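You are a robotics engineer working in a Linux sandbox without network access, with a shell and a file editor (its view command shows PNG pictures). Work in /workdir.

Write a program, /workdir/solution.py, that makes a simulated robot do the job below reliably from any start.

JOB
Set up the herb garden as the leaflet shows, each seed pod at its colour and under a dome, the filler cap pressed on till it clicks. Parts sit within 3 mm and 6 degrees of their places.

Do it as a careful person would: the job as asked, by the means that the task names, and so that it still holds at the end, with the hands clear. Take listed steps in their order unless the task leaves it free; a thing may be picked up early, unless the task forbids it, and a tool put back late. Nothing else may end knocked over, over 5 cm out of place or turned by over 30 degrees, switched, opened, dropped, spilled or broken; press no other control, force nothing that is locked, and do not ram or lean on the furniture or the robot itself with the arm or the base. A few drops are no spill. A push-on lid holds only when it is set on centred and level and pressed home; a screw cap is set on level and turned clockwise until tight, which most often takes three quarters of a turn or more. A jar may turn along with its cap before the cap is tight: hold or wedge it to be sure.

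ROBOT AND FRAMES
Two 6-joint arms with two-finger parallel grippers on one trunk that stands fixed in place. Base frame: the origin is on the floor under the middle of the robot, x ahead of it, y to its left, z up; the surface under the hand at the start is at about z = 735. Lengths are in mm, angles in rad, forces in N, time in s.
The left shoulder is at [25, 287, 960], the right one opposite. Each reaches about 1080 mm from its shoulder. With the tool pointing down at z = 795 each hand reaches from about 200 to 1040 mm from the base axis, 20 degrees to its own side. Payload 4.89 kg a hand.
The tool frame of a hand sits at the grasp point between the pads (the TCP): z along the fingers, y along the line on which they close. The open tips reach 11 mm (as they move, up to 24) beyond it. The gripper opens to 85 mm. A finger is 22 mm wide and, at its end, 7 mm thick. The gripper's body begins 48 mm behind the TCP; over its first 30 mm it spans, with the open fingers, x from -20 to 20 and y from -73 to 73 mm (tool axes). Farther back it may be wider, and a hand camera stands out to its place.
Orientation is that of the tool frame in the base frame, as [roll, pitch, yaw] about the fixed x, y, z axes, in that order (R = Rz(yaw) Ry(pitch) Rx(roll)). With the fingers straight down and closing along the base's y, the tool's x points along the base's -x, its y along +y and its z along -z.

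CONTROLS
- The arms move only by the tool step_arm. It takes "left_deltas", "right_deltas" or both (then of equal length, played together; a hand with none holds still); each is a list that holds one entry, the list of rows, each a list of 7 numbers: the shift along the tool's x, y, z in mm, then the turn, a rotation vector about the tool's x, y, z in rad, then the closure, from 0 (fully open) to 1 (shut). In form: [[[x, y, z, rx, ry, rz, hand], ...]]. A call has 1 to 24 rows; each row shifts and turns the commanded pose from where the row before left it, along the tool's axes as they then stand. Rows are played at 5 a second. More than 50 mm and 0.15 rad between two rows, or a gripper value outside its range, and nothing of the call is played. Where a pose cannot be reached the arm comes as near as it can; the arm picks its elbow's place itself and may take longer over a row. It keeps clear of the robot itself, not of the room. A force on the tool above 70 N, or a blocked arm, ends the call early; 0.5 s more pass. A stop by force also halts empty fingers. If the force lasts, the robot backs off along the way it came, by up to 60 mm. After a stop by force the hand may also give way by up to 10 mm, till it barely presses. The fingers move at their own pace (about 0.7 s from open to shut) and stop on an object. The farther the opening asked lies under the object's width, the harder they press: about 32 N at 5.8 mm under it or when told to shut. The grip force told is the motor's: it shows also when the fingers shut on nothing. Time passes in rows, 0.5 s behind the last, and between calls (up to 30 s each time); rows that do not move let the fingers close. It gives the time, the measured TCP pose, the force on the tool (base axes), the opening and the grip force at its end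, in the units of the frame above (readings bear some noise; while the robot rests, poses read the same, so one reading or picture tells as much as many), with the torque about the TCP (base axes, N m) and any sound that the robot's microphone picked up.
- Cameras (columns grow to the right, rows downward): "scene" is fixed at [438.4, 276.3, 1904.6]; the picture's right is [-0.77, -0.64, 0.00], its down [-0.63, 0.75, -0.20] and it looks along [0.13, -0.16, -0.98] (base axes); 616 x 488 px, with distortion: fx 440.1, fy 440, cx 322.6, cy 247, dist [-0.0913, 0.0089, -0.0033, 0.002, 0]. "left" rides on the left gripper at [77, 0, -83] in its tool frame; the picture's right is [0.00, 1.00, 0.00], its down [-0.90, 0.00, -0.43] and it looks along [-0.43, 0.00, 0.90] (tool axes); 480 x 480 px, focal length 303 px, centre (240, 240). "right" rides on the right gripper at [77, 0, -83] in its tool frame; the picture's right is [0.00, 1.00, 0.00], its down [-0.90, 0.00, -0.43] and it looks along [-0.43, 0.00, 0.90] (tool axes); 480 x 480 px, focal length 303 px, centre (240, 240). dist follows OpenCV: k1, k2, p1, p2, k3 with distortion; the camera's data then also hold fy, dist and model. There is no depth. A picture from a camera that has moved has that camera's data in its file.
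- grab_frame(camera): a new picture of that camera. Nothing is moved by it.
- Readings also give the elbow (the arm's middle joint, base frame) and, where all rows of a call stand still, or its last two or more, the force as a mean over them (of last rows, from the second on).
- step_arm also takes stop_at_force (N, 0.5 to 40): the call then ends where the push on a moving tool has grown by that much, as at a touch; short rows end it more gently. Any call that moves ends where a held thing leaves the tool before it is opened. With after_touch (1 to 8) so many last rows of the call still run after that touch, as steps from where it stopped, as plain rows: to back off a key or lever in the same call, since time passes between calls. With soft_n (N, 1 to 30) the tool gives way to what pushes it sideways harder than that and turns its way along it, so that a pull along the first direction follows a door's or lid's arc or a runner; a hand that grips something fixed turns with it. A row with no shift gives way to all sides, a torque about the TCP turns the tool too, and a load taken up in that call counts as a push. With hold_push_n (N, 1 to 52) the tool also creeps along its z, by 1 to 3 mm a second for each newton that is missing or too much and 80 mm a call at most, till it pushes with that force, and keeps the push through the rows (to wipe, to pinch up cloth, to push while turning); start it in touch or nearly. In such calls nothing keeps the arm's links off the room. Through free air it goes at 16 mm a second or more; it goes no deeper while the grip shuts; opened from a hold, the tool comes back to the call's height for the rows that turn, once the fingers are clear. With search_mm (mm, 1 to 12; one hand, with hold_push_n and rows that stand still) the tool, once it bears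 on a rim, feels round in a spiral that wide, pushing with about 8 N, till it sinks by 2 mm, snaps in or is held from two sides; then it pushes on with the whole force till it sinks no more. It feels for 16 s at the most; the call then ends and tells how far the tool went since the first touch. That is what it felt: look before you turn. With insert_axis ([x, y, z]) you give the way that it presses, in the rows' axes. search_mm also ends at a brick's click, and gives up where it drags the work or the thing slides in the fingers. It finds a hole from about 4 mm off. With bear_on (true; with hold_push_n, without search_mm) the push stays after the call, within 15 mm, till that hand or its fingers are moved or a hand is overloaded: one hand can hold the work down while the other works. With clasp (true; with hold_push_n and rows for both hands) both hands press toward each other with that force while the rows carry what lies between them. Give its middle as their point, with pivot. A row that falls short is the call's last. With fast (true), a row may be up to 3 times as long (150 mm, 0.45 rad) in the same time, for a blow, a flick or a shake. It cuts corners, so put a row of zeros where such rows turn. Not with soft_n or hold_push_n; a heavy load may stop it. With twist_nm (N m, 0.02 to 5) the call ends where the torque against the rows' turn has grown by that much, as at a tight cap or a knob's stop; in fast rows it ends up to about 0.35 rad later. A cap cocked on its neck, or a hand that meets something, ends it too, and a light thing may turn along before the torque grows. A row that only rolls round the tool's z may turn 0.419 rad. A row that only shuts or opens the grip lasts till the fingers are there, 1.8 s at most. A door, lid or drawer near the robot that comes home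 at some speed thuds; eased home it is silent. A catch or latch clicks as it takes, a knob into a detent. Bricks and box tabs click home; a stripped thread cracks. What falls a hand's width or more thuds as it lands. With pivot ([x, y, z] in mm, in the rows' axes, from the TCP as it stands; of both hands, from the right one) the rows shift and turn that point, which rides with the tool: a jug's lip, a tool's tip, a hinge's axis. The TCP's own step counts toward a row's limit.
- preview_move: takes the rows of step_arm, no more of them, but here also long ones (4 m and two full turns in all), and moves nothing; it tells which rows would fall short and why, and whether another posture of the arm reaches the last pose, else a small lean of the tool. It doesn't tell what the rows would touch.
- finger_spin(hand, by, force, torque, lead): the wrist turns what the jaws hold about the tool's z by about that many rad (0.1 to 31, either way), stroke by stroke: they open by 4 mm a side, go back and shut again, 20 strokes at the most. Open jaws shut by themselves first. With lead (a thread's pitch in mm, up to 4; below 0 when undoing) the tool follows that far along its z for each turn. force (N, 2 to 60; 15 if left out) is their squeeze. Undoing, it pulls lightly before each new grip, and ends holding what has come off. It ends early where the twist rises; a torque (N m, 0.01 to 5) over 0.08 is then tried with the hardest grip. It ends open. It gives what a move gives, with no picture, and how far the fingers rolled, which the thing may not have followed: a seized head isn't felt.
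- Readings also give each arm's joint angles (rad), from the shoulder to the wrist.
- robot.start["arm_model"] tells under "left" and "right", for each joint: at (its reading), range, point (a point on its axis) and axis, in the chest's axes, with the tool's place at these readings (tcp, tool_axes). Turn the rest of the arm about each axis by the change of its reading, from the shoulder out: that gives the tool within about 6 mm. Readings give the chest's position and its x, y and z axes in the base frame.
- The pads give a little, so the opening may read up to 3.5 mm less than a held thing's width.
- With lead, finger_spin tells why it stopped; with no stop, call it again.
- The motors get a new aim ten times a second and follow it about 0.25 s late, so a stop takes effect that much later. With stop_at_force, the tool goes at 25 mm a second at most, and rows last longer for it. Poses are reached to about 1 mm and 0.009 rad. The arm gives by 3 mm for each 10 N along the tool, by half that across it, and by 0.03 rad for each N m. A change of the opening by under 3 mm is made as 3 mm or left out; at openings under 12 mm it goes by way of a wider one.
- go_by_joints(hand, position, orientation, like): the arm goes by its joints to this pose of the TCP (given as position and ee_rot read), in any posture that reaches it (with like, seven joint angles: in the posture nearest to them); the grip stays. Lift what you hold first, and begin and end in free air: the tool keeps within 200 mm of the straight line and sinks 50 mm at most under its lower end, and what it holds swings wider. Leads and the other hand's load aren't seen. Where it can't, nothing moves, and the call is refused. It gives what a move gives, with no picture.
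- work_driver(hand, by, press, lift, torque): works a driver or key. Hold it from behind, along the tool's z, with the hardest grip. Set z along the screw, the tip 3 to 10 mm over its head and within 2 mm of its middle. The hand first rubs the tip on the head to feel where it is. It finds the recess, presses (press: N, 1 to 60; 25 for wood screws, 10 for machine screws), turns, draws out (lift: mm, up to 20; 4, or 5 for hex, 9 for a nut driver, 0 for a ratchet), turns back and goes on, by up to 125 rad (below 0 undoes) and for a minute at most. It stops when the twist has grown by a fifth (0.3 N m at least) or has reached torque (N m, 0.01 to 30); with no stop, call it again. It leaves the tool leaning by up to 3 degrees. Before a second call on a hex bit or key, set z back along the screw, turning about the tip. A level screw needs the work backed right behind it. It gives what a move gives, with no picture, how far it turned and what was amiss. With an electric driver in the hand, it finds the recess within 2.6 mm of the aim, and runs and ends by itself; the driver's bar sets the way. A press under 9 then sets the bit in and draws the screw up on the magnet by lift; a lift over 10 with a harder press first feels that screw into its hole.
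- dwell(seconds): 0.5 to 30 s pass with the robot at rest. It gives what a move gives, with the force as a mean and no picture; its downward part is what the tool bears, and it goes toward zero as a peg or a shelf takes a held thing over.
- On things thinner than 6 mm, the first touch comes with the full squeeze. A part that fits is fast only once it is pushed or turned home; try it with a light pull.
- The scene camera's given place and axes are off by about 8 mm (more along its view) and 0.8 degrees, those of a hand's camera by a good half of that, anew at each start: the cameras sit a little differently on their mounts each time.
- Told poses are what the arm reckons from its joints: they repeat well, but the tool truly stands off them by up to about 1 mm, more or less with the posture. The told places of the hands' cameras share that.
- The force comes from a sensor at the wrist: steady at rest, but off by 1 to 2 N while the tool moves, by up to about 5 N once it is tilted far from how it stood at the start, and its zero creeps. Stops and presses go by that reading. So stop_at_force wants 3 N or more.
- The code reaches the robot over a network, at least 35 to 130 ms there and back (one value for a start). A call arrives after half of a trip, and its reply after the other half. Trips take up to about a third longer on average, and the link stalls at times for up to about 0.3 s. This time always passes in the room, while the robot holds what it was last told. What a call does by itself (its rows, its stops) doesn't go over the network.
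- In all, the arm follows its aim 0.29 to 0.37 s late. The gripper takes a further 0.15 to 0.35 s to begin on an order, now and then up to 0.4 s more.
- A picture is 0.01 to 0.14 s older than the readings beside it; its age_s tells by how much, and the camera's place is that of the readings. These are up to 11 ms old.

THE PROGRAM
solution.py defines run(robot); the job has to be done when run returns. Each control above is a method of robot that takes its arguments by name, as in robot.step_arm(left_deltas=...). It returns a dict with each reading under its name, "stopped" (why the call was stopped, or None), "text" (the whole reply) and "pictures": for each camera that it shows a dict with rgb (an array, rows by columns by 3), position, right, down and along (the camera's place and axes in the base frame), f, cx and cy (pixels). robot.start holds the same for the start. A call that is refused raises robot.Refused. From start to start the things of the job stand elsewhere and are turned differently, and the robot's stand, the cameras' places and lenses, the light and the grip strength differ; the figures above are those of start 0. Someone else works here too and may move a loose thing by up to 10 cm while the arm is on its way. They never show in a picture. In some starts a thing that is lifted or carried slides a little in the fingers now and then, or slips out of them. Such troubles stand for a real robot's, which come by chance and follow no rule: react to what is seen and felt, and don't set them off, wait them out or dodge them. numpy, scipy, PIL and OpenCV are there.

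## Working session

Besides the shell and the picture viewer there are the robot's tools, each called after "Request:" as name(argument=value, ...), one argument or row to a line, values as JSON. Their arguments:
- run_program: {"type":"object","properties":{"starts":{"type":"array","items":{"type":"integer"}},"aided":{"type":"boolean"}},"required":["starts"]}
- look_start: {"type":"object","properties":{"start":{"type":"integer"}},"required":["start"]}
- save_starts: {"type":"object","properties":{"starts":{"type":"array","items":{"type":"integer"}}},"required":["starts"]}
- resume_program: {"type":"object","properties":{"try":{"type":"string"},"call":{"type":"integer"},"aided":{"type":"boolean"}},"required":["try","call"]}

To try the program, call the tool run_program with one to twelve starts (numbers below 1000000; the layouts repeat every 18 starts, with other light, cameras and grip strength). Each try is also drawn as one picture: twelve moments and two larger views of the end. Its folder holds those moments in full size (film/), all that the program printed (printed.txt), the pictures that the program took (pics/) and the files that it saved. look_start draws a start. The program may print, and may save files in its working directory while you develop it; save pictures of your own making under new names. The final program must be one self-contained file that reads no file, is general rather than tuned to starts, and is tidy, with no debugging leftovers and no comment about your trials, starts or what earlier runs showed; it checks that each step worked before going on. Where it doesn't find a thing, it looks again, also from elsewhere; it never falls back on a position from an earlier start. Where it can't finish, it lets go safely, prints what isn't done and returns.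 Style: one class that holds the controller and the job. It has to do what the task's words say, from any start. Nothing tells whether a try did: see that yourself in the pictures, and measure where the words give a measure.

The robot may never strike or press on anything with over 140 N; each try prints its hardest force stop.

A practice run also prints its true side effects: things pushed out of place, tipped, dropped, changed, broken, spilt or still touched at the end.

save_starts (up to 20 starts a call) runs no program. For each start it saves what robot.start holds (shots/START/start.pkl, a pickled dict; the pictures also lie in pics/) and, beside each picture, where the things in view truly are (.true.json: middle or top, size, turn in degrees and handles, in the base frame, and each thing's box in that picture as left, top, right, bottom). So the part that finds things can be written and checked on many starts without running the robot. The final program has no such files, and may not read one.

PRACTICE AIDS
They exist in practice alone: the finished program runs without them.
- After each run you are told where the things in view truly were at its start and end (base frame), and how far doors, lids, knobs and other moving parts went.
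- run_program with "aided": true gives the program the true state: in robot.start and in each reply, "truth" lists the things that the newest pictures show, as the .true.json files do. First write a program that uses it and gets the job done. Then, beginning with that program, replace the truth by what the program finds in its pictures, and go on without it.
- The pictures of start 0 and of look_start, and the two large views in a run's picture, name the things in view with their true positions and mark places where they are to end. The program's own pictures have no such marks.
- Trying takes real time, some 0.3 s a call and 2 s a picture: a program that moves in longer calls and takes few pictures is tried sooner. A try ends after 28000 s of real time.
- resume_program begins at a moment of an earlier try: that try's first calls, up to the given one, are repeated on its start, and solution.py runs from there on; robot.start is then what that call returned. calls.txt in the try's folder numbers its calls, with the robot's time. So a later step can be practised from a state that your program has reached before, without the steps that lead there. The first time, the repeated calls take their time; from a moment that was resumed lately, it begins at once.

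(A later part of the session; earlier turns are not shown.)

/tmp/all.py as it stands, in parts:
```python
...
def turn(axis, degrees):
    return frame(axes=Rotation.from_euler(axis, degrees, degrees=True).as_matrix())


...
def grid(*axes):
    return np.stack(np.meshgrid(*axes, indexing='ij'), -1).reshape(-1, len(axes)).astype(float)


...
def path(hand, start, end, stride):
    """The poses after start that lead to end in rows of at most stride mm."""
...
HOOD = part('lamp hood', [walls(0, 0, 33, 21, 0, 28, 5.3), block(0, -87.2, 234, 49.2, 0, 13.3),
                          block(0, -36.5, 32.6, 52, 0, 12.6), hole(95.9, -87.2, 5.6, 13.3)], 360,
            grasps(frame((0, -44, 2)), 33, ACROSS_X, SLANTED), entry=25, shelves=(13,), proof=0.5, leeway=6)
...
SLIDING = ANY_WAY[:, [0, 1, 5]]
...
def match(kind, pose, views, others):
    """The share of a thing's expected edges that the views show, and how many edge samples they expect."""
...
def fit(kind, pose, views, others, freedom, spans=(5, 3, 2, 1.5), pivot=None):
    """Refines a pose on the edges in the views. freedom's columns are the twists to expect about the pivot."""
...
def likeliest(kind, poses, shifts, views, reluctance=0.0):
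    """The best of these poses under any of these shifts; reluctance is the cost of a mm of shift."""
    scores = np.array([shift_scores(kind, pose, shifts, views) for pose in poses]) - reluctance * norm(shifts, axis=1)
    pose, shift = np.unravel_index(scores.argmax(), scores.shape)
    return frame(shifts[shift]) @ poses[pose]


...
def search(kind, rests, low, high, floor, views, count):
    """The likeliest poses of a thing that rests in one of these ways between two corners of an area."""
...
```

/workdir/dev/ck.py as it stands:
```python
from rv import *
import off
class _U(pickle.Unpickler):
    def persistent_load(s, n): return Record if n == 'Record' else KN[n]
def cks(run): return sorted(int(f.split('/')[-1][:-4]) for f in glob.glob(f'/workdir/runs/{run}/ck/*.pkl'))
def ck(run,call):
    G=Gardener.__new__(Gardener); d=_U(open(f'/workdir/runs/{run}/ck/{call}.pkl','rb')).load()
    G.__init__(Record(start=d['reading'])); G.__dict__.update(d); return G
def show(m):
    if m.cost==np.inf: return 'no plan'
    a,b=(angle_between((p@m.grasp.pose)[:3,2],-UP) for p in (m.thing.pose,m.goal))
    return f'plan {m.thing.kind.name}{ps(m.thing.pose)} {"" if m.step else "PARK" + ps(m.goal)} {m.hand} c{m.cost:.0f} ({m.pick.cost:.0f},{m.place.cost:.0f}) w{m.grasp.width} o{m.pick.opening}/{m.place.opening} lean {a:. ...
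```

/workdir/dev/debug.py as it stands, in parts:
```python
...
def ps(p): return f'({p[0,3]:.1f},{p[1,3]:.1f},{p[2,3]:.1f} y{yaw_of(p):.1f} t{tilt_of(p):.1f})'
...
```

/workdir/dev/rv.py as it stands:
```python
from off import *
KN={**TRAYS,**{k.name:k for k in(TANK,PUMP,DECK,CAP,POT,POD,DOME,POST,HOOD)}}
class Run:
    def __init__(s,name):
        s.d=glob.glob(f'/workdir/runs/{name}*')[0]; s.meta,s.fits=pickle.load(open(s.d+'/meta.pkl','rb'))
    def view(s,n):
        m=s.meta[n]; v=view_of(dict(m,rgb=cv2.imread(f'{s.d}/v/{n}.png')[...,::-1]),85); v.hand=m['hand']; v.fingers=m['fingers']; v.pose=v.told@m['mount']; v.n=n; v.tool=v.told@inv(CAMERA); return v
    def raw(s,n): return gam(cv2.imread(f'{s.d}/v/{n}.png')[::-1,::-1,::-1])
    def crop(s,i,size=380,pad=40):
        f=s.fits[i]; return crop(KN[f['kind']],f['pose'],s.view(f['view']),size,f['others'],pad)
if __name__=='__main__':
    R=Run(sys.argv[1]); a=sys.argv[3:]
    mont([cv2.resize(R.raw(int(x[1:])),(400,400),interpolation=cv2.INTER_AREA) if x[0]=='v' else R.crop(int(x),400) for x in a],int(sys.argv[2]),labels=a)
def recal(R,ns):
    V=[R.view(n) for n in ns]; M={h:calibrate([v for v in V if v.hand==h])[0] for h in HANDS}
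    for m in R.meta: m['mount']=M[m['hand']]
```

```bash
cd /workdir/dev; cat src/30_vision* src/35_calib*
```

```text
# ---------------------------------------------------------------- pictures
# What a fit may change: each column is a twist of the size to be expected.
ANY_WAY = np.diag([5, 5, 5, 0.1, 0.1, 0.1])
UPRIGHT = ANY_WAY[:, [0, 1, 2, 5]]
SLIDING = ANY_WAY[:, [0, 1, 5]]


def edge_maps(rgb, blur):
    """A picture's gradient tensor, the slope that counts as faint in it, and the directions of its edges."""
    rgb = cv2.GaussianBlur(rgb, (0, 0), blur)
    gx, gy = cv2.Scharr(rgb, -1, 1, 0, scale=1 / 32), cv2.Scharr(rgb, -1, 0, 1, scale=1 / 32)
    xx, xy, yy = (gx * gx).mean(2), (gx * gy).mean(2), (gy * gy).mean(2)
    faint = 1.6 * float(np.percentile(xx + yy, 35)) ** 0.5 + 0.012 * cv2.GaussianBlur(rgb.mean(2), (0, 0), 2)
    # Directions are doubled angles, so that they can be blurred and do not depend on the sign of the step.
    directions = np.dstack([xx - yy, 2 * xy]) / (xx + yy + faint ** 2)[..., None]
    return np.dstack([xx, 2 * xy, yy]), faint, cv2.GaussianBlur(directions, (0, 0), 1.0)


def make_view(rgb, told, f, centre, fingers=NOTHING):
    """A picture with its camera and its edges. fingers are the placed solids of the hand that took it."""
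    rgb = np.asarray(rgb, np.float32)
    tensor, faint, directions = edge_maps(rgb, 0.7)
    return Record(rgb=rgb, told=told, pose=told, f=f, centre=centre, fingers=fingers,
                  tensor=tensor, faint=faint, fine=directions, coarse=edge_maps(rgb, 1.8)[2])


def view_of(picture, opening):
    axes = Rotation.from_matrix(np.stack([picture['right'], picture['down'], picture['along']], 1)).as_matrix()
    told = frame(picture['position'], axes)
    return make_view(picture['rgb'], told, picture['f'], np.array([picture['cx'], picture['cy']]) - 0.5,
                     placed(hand_shape(round(opening)).fingers, told @ inv(CAMERA)))


def project(view, points):
    local = (points - view.pose[:3, 3]) @ view.pose[:3, :3]
    return view.centre + view.f * local[..., :2] / np.maximum(local[..., 2:], 1.0)


def rays(view, pixels, pose=None):
    axes = (view.pose if pose is None else pose)[:3, :3]
    flat = (pixels - view.centre) / view.f
    return unit(flat @ axes[:, :2].T + axes[:, 2])


def in_picture(view, pixels, margin=4):
    return ((pixels > margin) & (pixels < np.array(view.rgb.shape[1::-1]) - 1 - margin)).all(-1)


def sample(image, pixels):
    """Interpolated values of an image at an array of pixel positions; zero outside it."""
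    flat = pixels.reshape(-1, 2).astype(np.float32)
    padded = np.vstack([flat, np.zeros((1024 - len(flat) % 1024, 2), np.float32)]).reshape(-1, 1024, 2)
    values = cv2.remap(image, padded, None, cv2.INTER_LINEAR)
    return values.reshape(-1, *image.shape[2:])[:len(flat)].reshape(*pixels.shape[:-1], *image.shape[2:])


def image_normals(view, points, tangents):
    along = unit(project(view, points + tangents) - project(view, points))
    return np.stack([-along[..., 1], along[..., 0]], -1)


def visible_edges(kind, pose, view, others):
    """Indices, places and normals in the picture of the edge samples that this view should show."""
    points = apply(pose, kind.edges[:, :3])
    sight = unit(apply(inv(pose), view.pose[:3, 3]) - kind.edges[:, :3])
    facing_1, facing_2 = (kind.edges[:, 3:6] * sight).sum(1), (kind.edges[:, 6:9] * sight).sum(1)
    tangents = unit(np.cross(kind.edges[:, 3:6], kind.edges[:, 6:9]))
    crease = np.minimum(facing_1, facing_2) > kind.edges[:, 9]
    shows = ((facing_1 * facing_2 < 0) | crease) & (np.abs((tangents * sight).sum(1)) < 0.985)
    index = np.flatnonzero(shows & in_picture(view, project(view, points)))
    blockers = in_sight_line(np.vstack([placed(kind.solids, pose), view.fingers, others]), kind, pose, view)
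    index = index[~hidden(blockers, points[index], view.pose[:3, 3])]
    return index, points[index], image_normals(view, points[index], tangents[index] @ pose[:3, :3].T)


def in_sight_line(solids, kind, pose, view):
    """Those of the solids that are near enough to the line of sight to hide some of a thing."""
    middle = apply(pose, kind.middle)
    way = unit(view.pose[:3, 3] - middle)
    offset = solids[:, :3] - middle
    aside = norm(offset - np.maximum(offset @ way, 0)[:, None] * way, axis=1)
    return solids[aside < norm(solids[:, 3:6], axis=1) + norm(kind.size) / 2]


def nearest_edges(view, points, normals, span):
    """Offset in pixels along each normal to the likeliest edge in the picture, and how distinct it is."""
    steps = np.arange(-np.ceil(span) - 1, np.ceil(span) + 1.1, 0.5)
    along = normals[:, ::-1] * (1, -1)
    pixels = project(view, points)[:, None] + steps[:, None] * normals[:, None]
    tensor = sum(sample(view.tensor, pixels + shift * along[:, None]) for shift in (-1.2, 0, 1.2)) / 3
    across = (tensor * np.c_[normals[:, 0] ** 2, normals.prod(1), normals[:, 1] ** 2][:, None]).sum(-1)
    total = tensor[..., 0] + tensor[..., 2]
    distinct = (np.maximum(2 * across - total, 0) / (total + sample(view.faint, pixels) ** 2 + 1e-6))[:, 2:-2]
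    slope = np.sqrt(np.maximum(across, 0))
    before, here, after = slope[:, :-4], slope[:, 2:-2], slope[:, 4:]
    distinct *= (here >= slope[:, 1:-3]) & (here > slope[:, 3:-1])
    offset = steps[2:-2] + np.clip(0.5 * (after - before) / np.maximum(2 * here - before - after, 1e-6), -0.6, 0.6)
    best = np.arange(len(points)), (distinct * np.sqrt(here) * np.exp(-(offset / span) ** 2)).argmax(1)
    return offset[best], distinct[best]


def match(kind, pose, views, others):
    """The share of a thing's expected edges that the views show, and how many edge samples they expect."""
    found = [np.zeros(0)]
    for view in views:
        _, points, normals = visible_edges(kind, pose, view, others)
        if len(points):
            offset, distinct = nearest_edges(view, points, normals, 2)
            found.append(distinct * np.exp(-(offset / 1.5) ** 2))
    found = np.concatenate(found)
    return found.sum() / (len(found) + 3), len(found)


def fit(kind, pose, views, others, freedom, spans=(5, 3, 2, 1.5), pivot=None):
    """Refines a pose on the edges in the views. freedom's columns are the twists to expect about the pivot."""
    start, amounts = pose, np.zeros(freedom.shape[1])
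    pivot = apply(pose, kind.middle) if pivot is None else pivot
    for span in spans:
        slopes, misses, weights = [], [], []
        for view in views:
            _, points, normals = visible_edges(kind, pose, view, others)
            if len(points):
                offset, distinct = nearest_edges(view, points, normals, span)
                pixels = project(view, points)
                shift = np.stack([((project(view, points + axis) - pixels) * normals).sum(1) for axis in np.eye(3)], 1)
                slopes.append(np.c_[shift, np.cross(points - pivot, shift)] @ freedom)
                misses.append(offset + slopes[-1] @ amounts)
                weights.append(distinct)
        if not slopes:
            break
        slopes, misses, weights = np.vstack(slopes), np.concatenate(misses), np.concatenate(weights)
        for scale in (1, 0.6, 0.4, 0.4, 0.4):
            trust = weights / (1 + ((misses - slopes @ amounts) / (span * scale)) ** 2) ** 2
            amounts = np.linalg.solve(slopes.T * trust @ slopes + np.eye(len(amounts)), slopes.T @ (trust * misses))
        pose = nudged(start, freedom @ amounts, pivot)
    return pose


def best_fit(kind, starts, views, others, *how):
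    """The best of the fits from these starts, and how it matches the views."""
    poses = [fit(kind, start, views, others, *how) for start in starts]
    return max(((pose, *match(kind, pose, views, others)) for pose in poses), key=lambda found: found[1])


def as_seen(kind, pose, view, others):
    """A kind with its edges moved to where a close view shows them, which allows for dents and rounded corners."""
    index, points, normals = visible_edges(kind, pose, view, others)
    edges = kind.edges.copy()
    if len(index):
        offset, distinct = nearest_edges(view, points, normals, 4)
        shifts = offset * (distinct > 0.4) * apply(inv(view.pose), points)[:, 2] / view.f
        edges[index, :3] = apply(inv(pose), points + shifts[:, None] * normals @ view.pose[:3, :2].T)
    return with_edges(kind, edges, solids=grown(kind.solids, -1.2))


def slid(kind, pose, view, others):
    """The likeliest pose of a held thing that may have slid along the pads or turned between them."""
    axes, pads, near = view.tool[:3, :3], apply(view.tool, (0, 0, 14)), np.arange(-14, 14.1, 0.7)
    freedom = np.kron(np.eye(2), axes) * (1, 0.3, 1, 0.004, 0.02, 0.004)
    expected, found = match(kind, pose, [view], others)[1] + 1, []
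    for angles in np.arange(-22, 23).reshape(9, 5):
        turned = [nudged(pose, np.r_[0, 0, 0, angle * axes[:, 1]], pads) for angle in np.radians(angles)]
        best = fit(kind, likeliest(kind, turned, grid(near, [0], near) @ axes.T, [view], 0.008), [view], others, freedom,
                   (3, 2, 1.5), pads)
        score, count = match(kind, best, [view], others)
        change = angle_between(best[:3, :3] @ pose[:3, :3].T @ axes[:, 2], axes[:, 2]) + norm(apply(best @ inv(pose), pads) - pads)
        found.append(Record(pose=best, cost=0.008 * change - score * min(count / expected, 1) ** 0.5))
    return min(found, key=cost_of).pose


def shift_scores(kind, pose, shifts, views, coarse=False):
    """For each shift of a pose, from -1 to 1, how well the pictures' edges run along the thing's."""
    total, count = np.zeros(len(shifts)), 10
    for view in views:
        _, points, normals = visible_edges(kind, pose, view, NOTHING)
        if len(points):
            stride = len(points) // 60 + 1
            x, y, z = (np.float32(a)[:, None] + np.float32(b) for a, b in
                       zip(apply(inv(view.pose), points[::stride]).T, (shifts @ view.pose[:3, :3]).T))
            scale = np.float32(view.f) / np.maximum(z, 1)
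            found = cv2.remap(view.coarse if coarse else view.fine, x * scale + np.float32(view.centre[0]),
                              y * scale + np.float32(view.centre[1]), cv2.INTER_LINEAR)
            nx, ny = np.float32(normals[::stride]).T
            total += stride * ((nx * nx - ny * ny) @ found[..., 0] + 2 * nx * ny @ found[..., 1])
            count += len(points)
    return total / count


def likeliest(kind, poses, shifts, views, reluctance=0.0):
    """The best of these poses under any of these shifts; reluctance is the cost of a mm of shift."""
    scores = np.array([shift_scores(kind, pose, shifts, views) for pose in poses]) - reluctance * norm(shifts, axis=1)
    pose, shift = np.unravel_index(scores.argmax(), scores.shape)
    return frame(shifts[shift]) @ poses[pose]


def perched(kind, seat, views):
    """The likeliest pose of a part that is in its seat or has caught on the way in."""
    middle, aside = apply(seat, kind.middle), np.arange(-15, 16, 1.5)
    tilts = np.arctan(np.arange(-20, 21, 5) / max(kind.size.max(), 50))
    poses = [nudged(seat, np.r_[0, 0, 0, tilt, 0], middle) for tilt in grid(tilts, tilts)]
    return likeliest(kind, poses, grid(aside, aside, np.arange(0, kind.entry + 9, 2)), views_of(middle, views, 4))


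def views_of(point, views, count):
    """The nearest of the views that have this point in sight."""
    showing = [view for view in views if in_picture(view, project(view, point), 15)
               and not hidden(view.fingers, point[None], view.pose[:3, 3])[0]]
    return sorted(showing, key=lambda view: norm(view.pose[:3, 3] - point))[:count]


def search(kind, rests, low, high, floor, views, count):
    """The likeliest poses of a thing that rests in one of these ways between two corners of an area."""
    reach = max(norm(apply(rest, kind.edges[:, :3])[:, :2], axis=1).max() for rest in rests)
    step = 5 if reach > 80 else 2
    attitudes = [turn('z', yaw) @ rest for rest in rests for yaw in
                 np.arange(0, kind.period + 0.1 if tilt_of(rest) < 1 else 360, np.degrees(2 * step / reach))]
    shifts = grid(*[step * np.arange(-15, 16)] * 2, [0])
    cells = grid(*(np.arange(a + 15 * step, b + 15 * step, 31 * step) for a, b in zip(low, high)), [floor])
    scores = np.array([[shift_scores(kind, frame(cell) @ attitude, shifts, near, step > 2) for attitude in attitudes]
                       for cell, near in ((cell, views_of(cell, views, 4)) for cell in cells)])
    places, best, poses = cells[:, None] + shifts, scores.max(1), []
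    for _ in range(count):
        cell, shift = np.unravel_index(best.argmax(), best.shape)
        poses.append(frame(places[cell, shift]) @ attitudes[scores[cell, :, shift].argmax()])
        best[norm(places - places[cell, shift], axis=-1) < 6 * step] = -1
    return poses


def colours(view, points):
    return sample(view.rgb, project(view, points))


def seen_colours(points, views, solids):
    """The colours that the views show at these points, in units of each picture's mean brightness."""
    return np.vstack([np.ones((1, 3))] + [colours(view, points[~hidden(solids, points, view.pose[:3, 3])]) / view.rgb.mean()
                                          for view in views_of(points.mean(0), views, 4)])


def tint(points, views, solids):
    """A vector for the colour of a surface, whatever its brightness; it is zero for grey."""
    shades = np.log(seen_colours(points, views, solids) + 0.25)
    return np.median(shades - shades.mean(1, keepdims=True), axis=0)


def darkest_patch(views, low, high, floor, width=280):
    """The middle of the darkest square of this width on a level surface."""
    xs, ys = (np.arange(a - width / 2, b + width / 2, 10) for a, b in zip(low, high))
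    points = grid(xs, ys, [floor])
    seen = np.array([in_picture(view, project(view, points)) & ~hidden(view.fingers, points, view.pose[:3, 3])
                     for view in views])
    shade = np.array([np.log((colours(view, points).max(1) + 5) / view.rgb.mean()) for view in views])
    shade = np.clip((shade * seen).sum(0) / np.maximum(seen.sum(0), 1), -0.4, 0).reshape(len(xs), len(ys))
    return points[cv2.blur(shade, (width // 10,) * 2, borderType=cv2.BORDER_CONSTANT).argmin()]


def greyscale(channel):
    return (255 * (channel / 255) ** 0.7).astype(np.uint8)


def unexplained_segments(view, things):
    """The ends of the long straight edges in a view that belong to none of these things."""
    ends = np.vstack([cv2.createLineSegmentDetector().detect(greyscale(view.rgb[..., channel]))[0]
                      for channel in (0, 2)]).reshape(-1, 2, 2)
    ends = ends[norm(ends[:, 1] - ends[:, 0], axis=1) > 35]
    length, along = norm(ends[:, 1] - ends[:, 0], axis=1), unit(ends[:, 1] - ends[:, 0])
    hits = np.zeros(len(ends))
    for thing in things:
        _, points, normals = visible_edges(thing.kind, thing.pose, view, NOTHING)
        offset = project(view, points)[:, None] - ends.mean(1)
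        ahead, aside = (np.abs((offset * axis).sum(2)) for axis in (along, along[:, ::-1] * (1, -1)))
        hits += ((ahead < length / 2) & (aside < 3) & (np.abs(normals @ along.T) < 0.04)).sum(0)
    return ends[hits < length / 18]


def straight_lines(views, floor, things, known, count):
    """Straight edges above the floor and off the known solids that the views agree on, the clearest first."""
    segments = [(view, rays(view, unexplained_segments(view, things))) for view in views]
    lines = [np.zeros((0, 2, 3))]
    for (one, rays_1), (two, rays_2) in combinations(segments, 2):
        planes = np.cross(rays_2[:, 0], rays_2[:, 1])
        way = planes @ (two.pose[:3, 3] - one.pose[:3, 3]) / (rays_1 @ planes.T + 1e-12)
        ends = (one.pose[:3, 3] + way[..., None] * rays_1[:, :, None]).swapaxes(1, 2).reshape(-1, 2, 3)
        length, height = norm(ends[:, 0] - ends[:, 1], axis=1), ends[..., 2] - floor
        lines.append(ends[(length > 50) & (length < 190) & (height.min(1) > -3) & (height.max(1) < 215)
                          & (height.mean(1) > 9) & (height.min(1) < 100)])
    lines = np.vstack(lines)
    points = np.linspace(lines[:, 0], lines[:, 1], 12, axis=1)
    scores, counts = np.zeros(len(lines)), np.full(len(lines), 2.0)
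    for view in views:
        pixels = project(view, points)
        nx, ny = np.moveaxis(image_normals(view, points, unit(lines[:, 1:] - lines[:, :1])), -1, 0)
        scores += (sample(view.fine, pixels) * np.stack([nx * nx - ny * ny, 2 * nx * ny], -1)).sum(-1).mean(1)
        counts += in_picture(view, pixels).mean(1)
    points, distinct = points[np.argsort(-scores / counts)[:5000]], []
    while len(points) and len(distinct) < count:
        line, along = points[0], unit(points[0, -1] - points[0, 0])
        points = points[norm(np.cross(points[:, [0, -1]] - line[0], along), axis=2).max(1) > 6]
        if np.median(distances(known, line, 10)) > 5:
            distinct.append((line.mean(0), along))
    return distinct


def poses_along(kind, point, along, views):
    """Likely poses of a long thing that has one of its long edges on this line."""
    axes = Rotation.align_vectors([along], [UP])[0].as_matrix()
    centred = frame(-kind.middle)

    def shifted(poses, *steps):
        shifts = grid(*steps) @ axes.T
        scores = np.array([shift_scores(kind, pose @ centred, shifts, views) for pose in poses])
        return [frame(shifts[scores[i].argmax()]) @ poses[i] for i in np.argsort(-scores.max(1))]

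    across = np.arange(-18, 19, 1.5)
    for rolled in shifted([frame(point, axes) @ turn('z', roll) for roll in range(0, 180, 12)], across, across, [0])[:2]:
        for pose in shifted([rolled, rolled @ turn('x', 180)], (-1.5, 0, 1.5), (-1.5, 0, 1.5), np.arange(-90, 90, 1.5)):
            yield pose @ centred


def crossing(pose_1, rays_1, pose_2, rays_2):
    """For pairs of rays from two cameras: the angle by which they miss, and the nearer way to where they meet."""
    base = pose_2[:3, 3] - pose_1[:3, 3]
    normal = np.cross(rays_1, rays_2)
    square = (normal ** 2).sum(1) + 1e-12
    way_1, way_2 = ((np.cross(base, other) * normal).sum(1) / square for other in (rays_2, rays_1))
    return normal @ base / np.sqrt(square) / (np.hypot(way_1, way_2) + 1e-6), way_1, way_2


def mount_from_pads(views):
    """How a camera sits off its told mount, going by the open fingers, which alone stay sharp in its mean picture."""
    mean = make_view(np.mean([view.rgb for view in views], 0), CAMERA, views[0].f, views[0].centre)
    pads, across = open_pads(), np.arange(-12.6, 12.7, 0.9)
    shifts = grid(across, across, np.arange(-21, 22, 1.2)) @ CAMERA[:3, :3].T
    pose = likeliest(pads, [frame()], shifts, [mean])
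    pose = fit(pads, pose, [mean], NOTHING, ANY_WAY * (1, 1, 1, 0.1, 0.1, 0.1), (2.5, 2, 1.5, 1.5))
    log('   pads', pose[:3, 3], np.array(match(pads, pose, [mean], NOTHING)))  #D
    return inv(CAMERA) @ inv(pose) @ CAMERA


def calibrate(views):
    """How a hand's camera sits off its told mount, and the points in the room that its views share."""
    sift = cv2.SIFT_create(1500, contrastThreshold=0.01, enable_precise_upscale=True)
    features = []
    for view in views:
        grey = greyscale(view.rgb.mean(2))
        keys, descriptors = sift.detectAndCompute(grey, None)
        if len(keys) > 2:
            features.append((view, np.array([key.pt for key in keys]), descriptors))

    def meet(pair, mount):
        one, pixels_1, two, pixels_2 = pair
        pose_1, pose_2 = one.told @ mount, two.told @ mount
        miss, way_1, way_2 = crossing(pose_1, rays(one, pixels_1, pose_1), pose_2, rays(two, pixels_2, pose_2))
        return miss * one.f, np.minimum(way_1, way_2), pose_1[:3, 3] + way_1[:, None] * rays(one, pixels_1, pose_1)

    first_guess, pairs = mount_from_pads(views), []
    for (one, pixels_1, first), (two, pixels_2, second) in combinations(features, 2):
        matches = np.array([(a.queryIdx, a.trainIdx) for a, b in cv2.BFMatcher().knnMatch(first, second, k=2)
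                            if a.distance < 0.75 * b.distance], int).reshape(-1, 2)
        a, b = pixels_1[matches[:, 0]], pixels_2[matches[:, 1]]
        miss, way, _ = meet((one, a, two, b), first_guess)
        keep = (np.abs(miss) < 4) & (way > 170) & (way < 8 * spacing(one.told, two.told))
        if keep.sum() > 5:
            pairs.append((one, a[keep], two, b[keep]))

    def mounted(milliradians):
        return nudged(first_guess, np.r_[0, 0, 0, milliradians / 1000], apply(inv(CAMERA), (0, 0, -8)))

    def misses(milliradians):
        return np.concatenate([meet(pair, mounted(milliradians))[0] for pair in pairs] + [milliradians / 2])

    amounts = least_squares(misses, np.zeros(3), loss='cauchy', f_scale=0.6).x
    mount = mounted(amounts)
    log('   mount', amounts, sum(len(p[1]) for p in pairs))  #D
    points = [place[np.abs(miss) < 0.8] for miss, _, place in (meet(pair, mount) for pair in pairs)]
    return mount, np.vstack(points + [np.zeros((0, 3))])


def upright_board(points, floor):
    """A solid round the steep plane in which most of the points lie, down to the floor."""
    if len(points) < 12:
        return NOTHING
    a, b, c = points[np.random.default_rng(0).integers(len(points), size=(3, 400))]
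    normals = unit(np.cross(b - a, c - a))
    inside = np.abs(points @ normals.T - (a * normals).sum(1)) < 5
    points = points[inside[:, (inside.sum(0) * (norm(normals[:, :2], axis=1) > 0.6)).argmax()]]
    points = points[(norm(points[:, None] - points, axis=2) < 50).sum(1) > 4]
    if len(points) < 12:
        return NOTHING
    normal = np.linalg.svd(points - points.mean(0), full_matrices=False)[2][2]
    across = unit(np.cross(normal, UP))
    pose = frame(points.mean(0), np.c_[across, normal, np.cross(across, normal)])
    x, _, z = apply(inv(pose), points).T
    foot = (floor - pose[2, 3]) / pose[2, 2]
    return placed(np.array([solid((x.min() + x.max()) / 2, 0, np.ptp(x) + 60, 14, foot, z.max() + 30)]), pose)
```

```bash
cd /workdir/dev; python rv.py 014_start17 3 155 156 157 v134 v135 v136; tail -30 ../runs/014_start17/printed.txt | cut -c1-250; ls ../runs/014_start17
```

```text
Stopped: there is no way to bring the lamp hood to its place. Not done: lamp hood
calls.txt
ck
film
film.png
log.txt
meta.pkl
pics
printed.txt
solution.py
v
```

View /tmp/m.png

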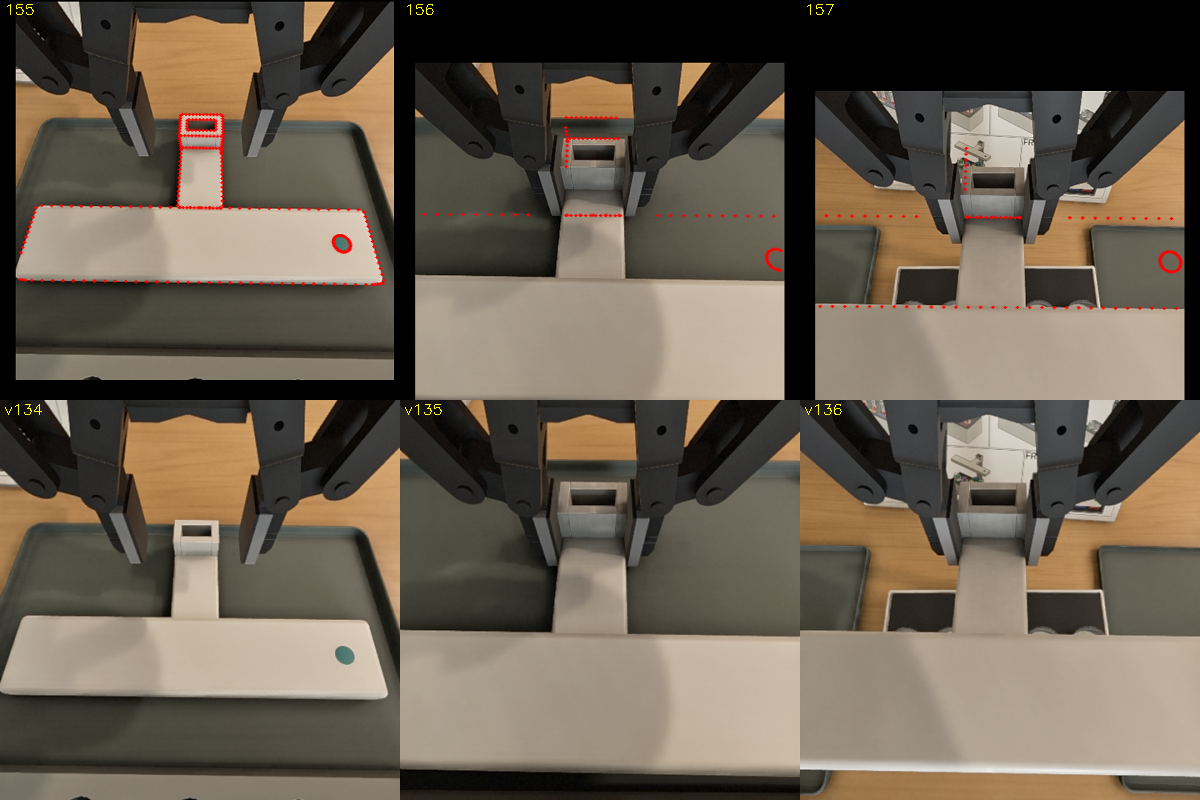

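```bash
cd /workdir/dev; cat debug.py | head -90; cat ev.sh lg.sh; ls ../runs
```

```text
# ======== development harness
import pickle, time, os, sys, traceback
np.set_printoptions(suppress=True, precision=2, linewidth=200)
cv2.setNumThreads(1)
_LOG = open('log.txt', 'w'); _CALLS = [0]; _META = []; _TRUTH = []; _FITS = []; _T0 = time.time()
_KINDS = {**TRAYS, **{k.name: k for k in (TANK, PUMP, DECK, CAP, POT, POD, DOME, POST, HOOD)}}
def _kn(k): return next(n for n, v in _KINDS.items() if v is k)
def log(*a): print(*a, file=_LOG, flush=True)
def ps(p): return f'({p[0,3]:.1f},{p[1,3]:.1f},{p[2,3]:.1f} y{yaw_of(p):.1f} t{tilt_of(p):.1f})'
class _P(pickle.Pickler):
    def persistent_id(s, o):
        if o is Record: return 'Record'
        return next((n for n, v in _KINDS.items() if v is o), None)
class _U(pickle.Unpickler):
    def persistent_load(s, n): return Record if n == 'Record' else _KINDS[n]
class _Stop(BaseException): pass
def checkpoint(G, step):
    i = G.steps.index(step)
    if G.held is None or True: log(f'== step {i} {step.kind.name} call {_CALLS[0]} t={G.reading["time"]:.0f} real={time.time()-_T0:.0f} cpu={time.process_time():.0f}')
    os.makedirs('ck', exist_ok=True)
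    _P(open(f'ck/{_CALLS[0]}.pkl', 'wb')).dump({k: v for k, v in G.__dict__.items() if k != 'robot'})
    pickle.dump((_META, _FITS), open('meta.pkl', 'wb'))
    if i >= STOP_AT: raise _Stop
def resume(G):
    if RESUME:
        G.__dict__.update(_U(open(f'/workdir/runs/{RESUME[0]}/ck/{RESUME[1]}.pkl', 'rb')).load()); _CALLS[0] = RESUME[1]
        for a, b in zip(G.steps, leaflet_steps()): a.offset = b.offset
        G.reading = G.robot.start
    return RESUME
def keep_view(G, hand, view, picture):
    view.hand = hand; view.n = len(_META); os.makedirs('v', exist_ok=True)
    cv2.imwrite(f'v/{view.n}.png', np.asarray(picture['rgb'])[..., ::-1])
    _META.append(dict({k: v for k, v in picture.items() if k != 'rgb'}, hand=view.hand, fingers=view.fingers, mount=G.mount[view.hand], width=G.width(hand), truth=list(_TRUTH), aim=G.aim[view.hand], call=_CALLS[0], things=[(_kn(t.kind), t.pose) for t in G.things]))
def note_fit(G, tag, thing, pose, view):
    others = G.opaque(thing); sc, n = match(thing.kind, pose, [view], others); R = G.aim[view.hand][:3, :3]
    d = (apply(pose, thing.kind.middle) - apply(thing.pose, thing.kind.middle)) @ R
    r = np.degrees(Rotation.from_matrix(pose[:3, :3] @ thing.pose[:3, :3].T).as_rotvec()) @ R
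    tr = ''
    if tag in ('held', 'confirm'):
        c = apply(pose, thing.kind.middle); near = [t for t in _TRUTH if t['name'][-3:] == thing.kind.name[-3:] and norm(t['centre'] - c) < 30]
        if near: t = min(near, key=lambda t: norm(t['centre'] - c)); tr = f" TRUE d={((t['centre'] - c) @ R).round(1)} t{t['tilt']}"
    log(f'   {tag}#{len(_FITS)} {thing.kind.name} v{view.n} {sc:.2f}/{n} d={d.round(1)} r={r.round(1)}{tr}')
    _FITS.append(dict(tag=tag, kind=_kn(thing.kind), before=thing.pose, pose=pose, view=view.n, others=others, score=sc, count=n, d=d, r=r))
def note_hold(G, thing, before, now, gain, moved, view):
    R = view.tool[:3, :3]; p = apply(view.tool, (0, 0, 14)); D = now @ inv(before)
    log(f'   hold {match(thing.looks, before, [view], G.opaque(thing))[0]:.2f} gain {gain:.2f} moved {moved:.1f} d={((apply(D, p) - p) @ R).round(1)} r={(np.degrees(Rotation.from_matrix(D[:3, :3]).as_rotvec()) @ R).round(1)}')
def note_seat(G, step, pose, score, count, fine, views):
    k = step.kind; L = inv(G.seat(step)) @ pose; d = apply(L, k.middle) - k.middle
    log(f'   sits#{len(_FITS)} {k.name} {G.steps.index(step)} v{views[-1].n}x{len(views)} {score:.2f}/{count} d={d.round(1)} y{yaw_of(L):.1f} t{tilt_of(pose):.1f} {"" if fine else "BAD"}')
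    _FITS.append(dict(tag='sits', kind=_kn(k), before=G.seat(step), pose=pose, view=views[-1].n, nv=len(views), others=G.opaque(step.part), score=score, count=count, d=d, step=G.steps.index(step)))
def note_move(m):
    if m.cost == np.inf: return log('   no plan')
    a, b = (angle_between((p @ m.grasp.pose)[:3, 2], -UP) for p in (m.thing.pose, m.goal))
    log(f'   plan {m.thing.kind.name}{ps(m.thing.pose)} {"" if m.step else "PARK" + ps(m.goal)} {m.hand} c{m.cost:.0f} ({m.pick.cost:.0f},{m.place.cost:.0f}) w{m.grasp.width} o{m.pick.opening}/{m.place.opening} lean {a:.0f}/{b:.0f}')
class _Proxy:
    def __init__(s, r): s._r = r; s.start = r.start; s.Refused = r.Refused
    def __getattr__(s, n):
        def call(**k):
            _CALLS[0] += 1
            o = getattr(s._r, n)(**k)
            extra = {a: b for a, b in o.items() if not a.startswith(('left_', 'right_', 'chest', 'stopped')) and 'joints allow' not in a and a not in ('time', 'text', 'stopped', 'pictures', 'truth')}
            if n == 'grab_frame': _TRUTH[:] = o.get('truth') or []
            if o.get('heard'): log('   heard', _CALLS[0], o['heard'])
            return o
        return call
_run = run
def run(robot):
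    try: _run(_Proxy(robot))
    except _Stop: pass
    except Exception: log(traceback.format_exc()); print('CRASH', traceback.format_exc()[-200:])
    finally: pickle.dump((_META, _FITS), open('meta.pkl', 'wb')); log(f'END calls {_CALLS[0]} real={time.time()-_T0:.0f} cpu={time.process_time():.0f}')
#!/bin/bash
# ev.sh run [n] : events only
awk '/== step/{k=$3} /MISHAP|LOST|SHORT|search|thud|square|Traceback|no plan|stop: .*(left the tool|blocked|70 N)/{print k": "$0} /sits.*BAD/{split($0,a,"/"); split(a[2],b," "); if (b[1]>=50 && !(k>13 && /seed pod/)) print k": "$0} /touch/{if ($2>2.5||$2<-3) print k": "$1,$2}' /workdir/runs/$1/log.txt | sed -e 's/  */ /g' | cut -c1-110 | uniq | head -${2:-30}
#!/bin/bash
# lg.sh run from to [width]
awk "/== step $2 /{p=1} /== step $3 /{p=0} p" /workdir/runs/$1*/log.txt | grep -v -e 'sits.*x3.*[0-9] $' -e '0.00/0' -e '^left' -e '^right' -e '== ' -e 'stop: stopped in row 3' | sed -e 's/^ *//' -e 's/d=\[0. 0. 0.\] r=\[0. 0. 0.\]//' -e 's/  */ /g' -e 's/stopped in row 3 .*commanded pose is now the measured one \[.time: [0-9.]*.,/SANK/' -e 's/the [a-z]* tool went since the first touch//' | uniq | cut -c1-${4:-120}
002_start13
003_start0
004_start0
005_start0
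006_start1
006_start10
006_start11
006_start12
006_start2
006_start3
006_start4
006_start5
006_start6
006_start7
006_start8
006_start9
007_start0
008_start6
009_start1
009_start6
010_start1
010_start6
011_start0
011_start10
011_start2
011_start3
011_start7
011_start8
012_start11
012_start3
012_start4
012_start5
012_start7
012_start9
013_start11
013_start3
013_start4
013_start5
013_start7
013_start9
014_start12
014_start13
014_start14
014_start15
014_start16
014_start17
```

```bash
cd /workdir/dev; for r in ../runs/011* ../runs/013* ../runs/014*; do grep -A2 "grip True" $r/log.txt | grep -v "^--" | paste - - - | grep held | sed -E 's/ +/ /g' | awk -v r=$(basename $r) '{print r, $0}'; done > /tmp/grips.txt; head -3 /tmp/grips.txt; wc -l /tmp/grips.txt
```

```text
011_start0  grip True 40.0 31.2 [0.3 0. 0.1]	 hold 0.53 gain -0.00 moved 0.0 d=[-0. -0. 0.] r=[ 0. 0. -0.]	 held#1 pump v18 0.25/121 d=[0. 0. 0.] r=[0. 0. 0.] TRUE d=[-0.2 0.8 -0.3] t0
011_start0  grip True 40.0 31.2 [-0.2 -0.7 -0.2]	 hold 0.59 gain -0.00 moved 0.1 d=[ 0. -0. -0.] r=[-0. 0. 0.]	 held#3 pump v25 0.28/115 d=[0. 0. 0.] r=[0. 0. 0.] TRUE d=[-1.2 0.5 -0.3] t0
011_start0  grip True 26.0 26.9 [-0.1 -0.3 -0.7]	 hold 0.64 gain 0.06 moved 0.8 d=[ 0.2 -0. -0. ] r=[-0.1 -0.3 0.1]	 held#9 deck v33 0.69/313 d=[0. 0. 0.] r=[0. 0. 0.] TRUE d=[-0.3 1.2 -0.5] t0
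328 /tmp/grips.txt
```

```bash
cd /workdir/dev; cat > /tmp/g.py <<'E'
import re,collections,numpy as np
D=collections.defaultdict(list)
for l in open('/tmp/grips.txt'):
    m=re.search(r'^(\S+) .*grip True (\S+) .*hold (\S+) gain (\S+) moved (\S+) .*held#(\d+) (.*?) v(\d+) (\S+)/(\d+)(.*TRUE d=\[(.*?)\] t(\d+))?',l)
    if not m: print('??',l[:150]); continue
    D[m[7]].append((float(m[3]),float(m[9]),int(m[10]),float(m[4]),float(m[5]),m[1],int(m[6]),m[12],m[2]))
for k,v in D.items():
    v.sort(); print(k,len(v),'hold median',np.median([x[0] for x in v]),'kind median',np.median([x[1] for x in v]))
    for x in v[:6]: print('    ',x)
E
python /tmp/g.py
```

```text
pump 20 hold median 0.585 kind median 0.295
     (0.47, 0.24, 121, 0.0, 0.1, '014_start14', 1, '-0.5 0.1 0.2', '30.1')
     (0.48, 0.29, 115, -0.0, 0.0, '014_start15', 1, '-0.9 0.3 -0.6', '40.0')
     (0.49, 0.26, 123, -0.0, 0.0, '014_start14', 4, ' 0.1 -0.1 -0.2', '39.9')
     (0.49, 0.29, 124, 0.0, 0.2, '014_start12', 1, '-0.7 0.5 0.8', '40.0')
     (0.51, 0.3, 122, -0.0, 0.1, '013_start5', 1, '-0.1 0.5 0.4', '40.1')
     (0.52, 0.27, 122, -0.0, 0.1, '011_start7', 1, '-0.5 0. -0.2', '40.0')
deck 16 hold median 0.62 kind median 0.7
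     (0.47, 0.6, 345, 0.12, 1.0, '014_start12', 9, '-0. -0.2 0.8', '26.0')
     (0.51, 0.61, 286, 0.1, 1.0, '014_start14', 9, '-0.9 1. 0.4', '25.9')
     (0.51, 0.74, 367, 0.23, 1.0, '011_start2', 7, ' 0. -0.1 0.5', '26.0')
     (0.56, 0.65, 345, 0.09, 1.5, '013_start5', 9, '-0.6 0.6 0.3', '25.8')
     (0.56, 0.69, 328, 0.13, 1.2, '013_start4', 13, '-1. -0.3 -0.6', '26.0')
     (0.6, 0.66, 348, 0.05, 0.5, '011_start7', 6, '-0.2 -0.5 0.1', '26.0')
filler cap 16 hold median 0.765 kind median 0.61
     (0.38, 0.45, 3, 0.0, 2.0, '014_start16', 15, None, '32.9')
     (0.61, 0.44, 31, 0.0, 0.0, '014_start12', 17, None, '32.8')
     (0.66, 0.5, 42, -0.0, 0.0, '014_start14', 17, None, '32.9')
     (0.69, 0.62, 41, 0.01, 0.3, '013_start5', 16, None, '32.6')
     (0.72, 0.66, 41, -0.0, 0.2, '013_start4', 20, None, '32.8')
     (0.73, 0.64, 40, -0.0, 0.0, '013_start3', 15, None, '32.7')
net pot 83 hold median 0.79 kind median 0.57
     (0.69, 0.27, 119, -0.0, 0.0, '013_start4', 52, ' 2.1 0.1 -0.8', '36.0')
     (0.69, 0.58, 79, -0.0, 0.0, '011_start2', 22, '-0. 0.3 0.5', '35.3')
     (0.74, 0.39, 74, -0.0, 0.9, '011_start0', 43, '-0.4 1. -0.1', '35.9')
     (0.74, 0.48, 69, -0.0, 0.3, '011_start0', 25, '-0.9 0.6 -0.1', '34.8')
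     (0.74, 0.53, 119, 0.0, 0.0, '013_start3', 45, '-0.2 -0.4 -1. ', '36.1')
     (0.74, 0.59, 87, -0.01, 0.0, '013_start7', 24, '-0.3 -0.3 0.2', '36.4')
seed pod 81 hold median 0.8 kind median 0.62
     (0.39, 0.39, 28, 0.26, 12.6, '013_start11', 110, '5.2 1.8 8.7', '22.8')
     (0.68, 0.5, 83, -0.02, 0.5, '014_start14', 62, '-0.6 -0.3 -0. ', '22.4')
     (0.69, 0.59, 86, -0.01, 0.2, '011_start10', 57, '-0.8 -0.6 0.1', '22.4')
     (0.69, 0.62, 88, 0.01, 0.3, '013_start4', 69, '-0.1 0.4 0.5', '22.8')
     (0.71, 0.5, 90, 0.0, 0.0, '014_start16', 64, '-0.1 -0. 0.3', '22.9')
     (0.72, 0.56, 92, 0.0, 0.0, '011_start8', 73, None, '22.3')
dome 82 hold median 0.85 kind median 0.44
     (0.72, 0.19, 42, -0.04, 2.6, '013_start3', 94, '-1.4 0.2 0.3', '42.9')
     (0.72, 0.39, 56, 0.0, 0.0, '013_start4', 119, '-0.9 0.3 0.5', '42.8')
     (0.73, 0.53, 41, -0.01, 0.4, '013_start4', 115, ' 3. -0.4 -4.6', '43.9')
     (0.75, 0.42, 60, -0.0, 0.5, '013_start11', 184, None, '44.4')
     (0.76, 0.28, 60, -0.0, 0.0, '013_start4', 101, '-0.2 0.1 0.5', '43.9')
     (0.76, 0.34, 60, 0.01, 0.4, '013_start9', 94, '-1.2 -0.5 0.4', '44.4')
lamp post 17 hold median 0.53 kind median 0.72
     (0.39, 0.52, 89, 0.14, 1.8, '013_start3', 1, None, '30.0')
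     (0.47, 0.72, 64, 0.24, 4.0, '013_start4', 10, None, '30.0')
     (0.47, 0.78, 35, 0.3, 2.7, '011_start0', 137, None, '29.9')
     (0.49, 0.71, 84, 0.22, 3.0, '014_start16', 131, None, '30.0')
     (0.51, 0.71, 83, 0.2, 2.4, '014_start17', 131, None, '30.1')
     (0.53, 0.53, 90, 0.17, 3.4, '011_start8', 133, None, '30.0')
lamp hood 13 hold median 0.66 kind median 0.78
     (0.13, 0.32, 92, 0.2, 15.7, '014_start17', 156, None, '32.9')
     (0.34, 0.77, 131, 0.42, 1.4, '013_start5', 160, None, '32.3')
     (0.49, 0.81, 106, 0.32, 1.0, '014_start12', 161, None, '32.5')
     (0.55, 0.75, 150, 0.2, 1.0, '011_start0', 162, None, '32.8')
     (0.57, 0.75, 112, 0.18, 2.0, '014_start16', 156, None, '32.9')
     (0.65, 0.78, 147, 0.13, 2.6, '011_start2', 160, None, '32.5')
```

```bash
cd /workdir/dev; cat > /tmp/h.py <<'E'
import sys; sys.path.insert(0,'/workdir/dev')
from ck import *
R=Run('014_start17'); f=R.fits[155]; p=f['pose']; print('confirmed',ps(p))
v=R.view(135); n=np.arange(-60,60,1.)
q=fit(HOOD,likeliest(HOOD,[p@turn('z',a) for a in (-2,0,2)],grid(n,n,[0]),[v]),[v],f['others'],SLIDING,(3,2,1.5))
print('at grasp',ps(q),match(HOOD,q,[v],f['others']), 'tool',ps(v.tool))
E
python /tmp/h.py; ./lg.sh 014_start15 0 99 170 | grep -v "^sits\|^touch\|^aim\|^hold\|^held" | head -70
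```

```text
confirmed (839.3,-272.2,739.8 y-89.9 t0.0)
at grasp (808.3,-272.9,739.8 y-91.7 t0.0) (np.float64(0.5572037294199671), 134) tool (795.5,-272.0,765.7 y-179.8 t179.7)
pads [ 0.1 -3.5 3.62] [ 0.91 84. ]
mount [-4.77 -2.33 1.54] 900
pads [ 2.77 0.98 -0.1 ] [ 0.93 84. ]
mount [-0.58 1.14 -0.97] 635
found tray (444.4,262.1,734.9 y-89.0 t0.0) 0.61
found tray (444.4,-365.9,735.7 y-90.8 t0.0) 0.76
found tank (421.2,-65.2,735.2 y-80.7 t0.0) 0.62
found deck (536.3,263.1,738.9 y-89.1 t0.0) 0.43
found lamp hood (584.2,-367.9,739.7 y-90.8 t0.0) 0.76
found net pot (418.0,314.0,738.9 y1.7 t0.0) 0.81
found net pot (369.2,380.2,738.9 y2.4 t0.0) 0.81
found net pot (356.6,243.1,738.9 y-0.0 t0.0) 0.79
found net pot (419.9,208.3,738.9 y-0.7 t0.0) 0.79
found net pot (420.8,155.7,738.9 y0.8 t0.0) 0.77
found seed pod (413.9,-365.5,739.7 y-0.2 t0.0) 0.71
found seed pod (414.8,-312.7,739.7 y0.2 t0.0) 0.68
found seed pod (412.4,-471.1,739.7 y0.4 t0.0) 0.61
found seed pod (415.5,-260.0,739.7 y-0.5 t0.0) 0.61
found seed pod (413.2,-418.3,739.7 y-0.4 t0.0) 0.6
found filler cap (355.8,156.1,738.9 y-0.1 t0.0) 0.74
found dome (354.1,-258.6,739.7 y0.1 t0.0) 0.59
found dome (316.5,-311.5,739.7 y1.1 t0.0) 0.56
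found dome (352.4,-364.1,739.7 y1.1 t0.0) 0.53
found dome (357.7,-481.8,739.7 y-1.1 t0.0) 0.52
found dome (314.4,-415.8,739.7 y0.3 t0.0) 0.51
found lamp post (346.4,311.1,775.6 y31.5 t89.7) 0.58
found pump (349.0,354.6,755.4 y-89.1 t92.6) 0.37
no plan
register v16 0.52/1913 d=[-0.1 -0.1 0.2] yaw -0.06
no plan
LOST pump (349.0,354.6,755.4 y-89.1 t92.6)
MISHAP there is no way to bring the pump to its place
found pump (302.3,236.9,738.9 y101.8 t0.0) 0.38
plan pump(302.3,236.9,738.9 y101.8 t0.0) left c5 (3,2) w40 o56/56 lean 12/12
confirm#0 pump v22 0.42/134 d=[ 0.4 -0.3 0.1] r=[ 0.2 0. -0.9] TRUE d=[-0.9 0.2 -0.6] t0
grip True 40.0 35.0 [0.5 0. 0.3]
register v24 0.56/185 d=[0.2 0.1 0. ] yaw 0.00
register v25 0.57/182 d=[ 0.2 -0.5 0. ] yaw -0.00
no plan
register v29 0.50/2176 d=[-0.5 0.1 -0.1] yaw 0.06
no plan
LOST deck (536.3,263.1,738.9 y-89.1 t0.0)
MISHAP there is no way to bring the deck to its place
found deck (536.3,263.1,738.9 y-89.1 t0.0) 0.45
no plan
LOST deck (536.3,263.1,738.9 y-89.1 t0.0)
MISHAP there is no way to bring the deck to its place
found deck (536.2,263.2,738.9 y-89.1 t0.0) 0.46
no plan
LOST deck (536.2,263.2,738.9 y-89.1 t0.0)
MISHAP there is no way to bring the deck to its place
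found deck (536.2,263.0,738.9 y-89.1 t0.0) 0.46
no plan
LOST deck (536.2,263.0,738.9 y-89.1 t0.0)
MISHAP there is no way to bring the deck to its place
found deck (536.4,262.9,738.9 y-89.1 t0.0) 0.44
no plan
LOST deck (536.4,262.9,738.9 y-89.1 t0.0)
MISHAP there is no way to bring the deck to its place
found deck (536.2,263.0,738.9 y-89.1 t0.0) 0.46
no plan
LOST deck (536.2,263.0,738.9 y-89.1 t0.0)
MISHAP there is no way to bring the deck to its place
found deck (536.1,263.0,738.9 y-89.1 t0.0) 0.45
no plan
LOST deck (536.1,263.0,738.9 y-89.1 t0.0)
MISHAP there is no way to bring the deck to its place
END calls 134 real=584 cpu=182
```

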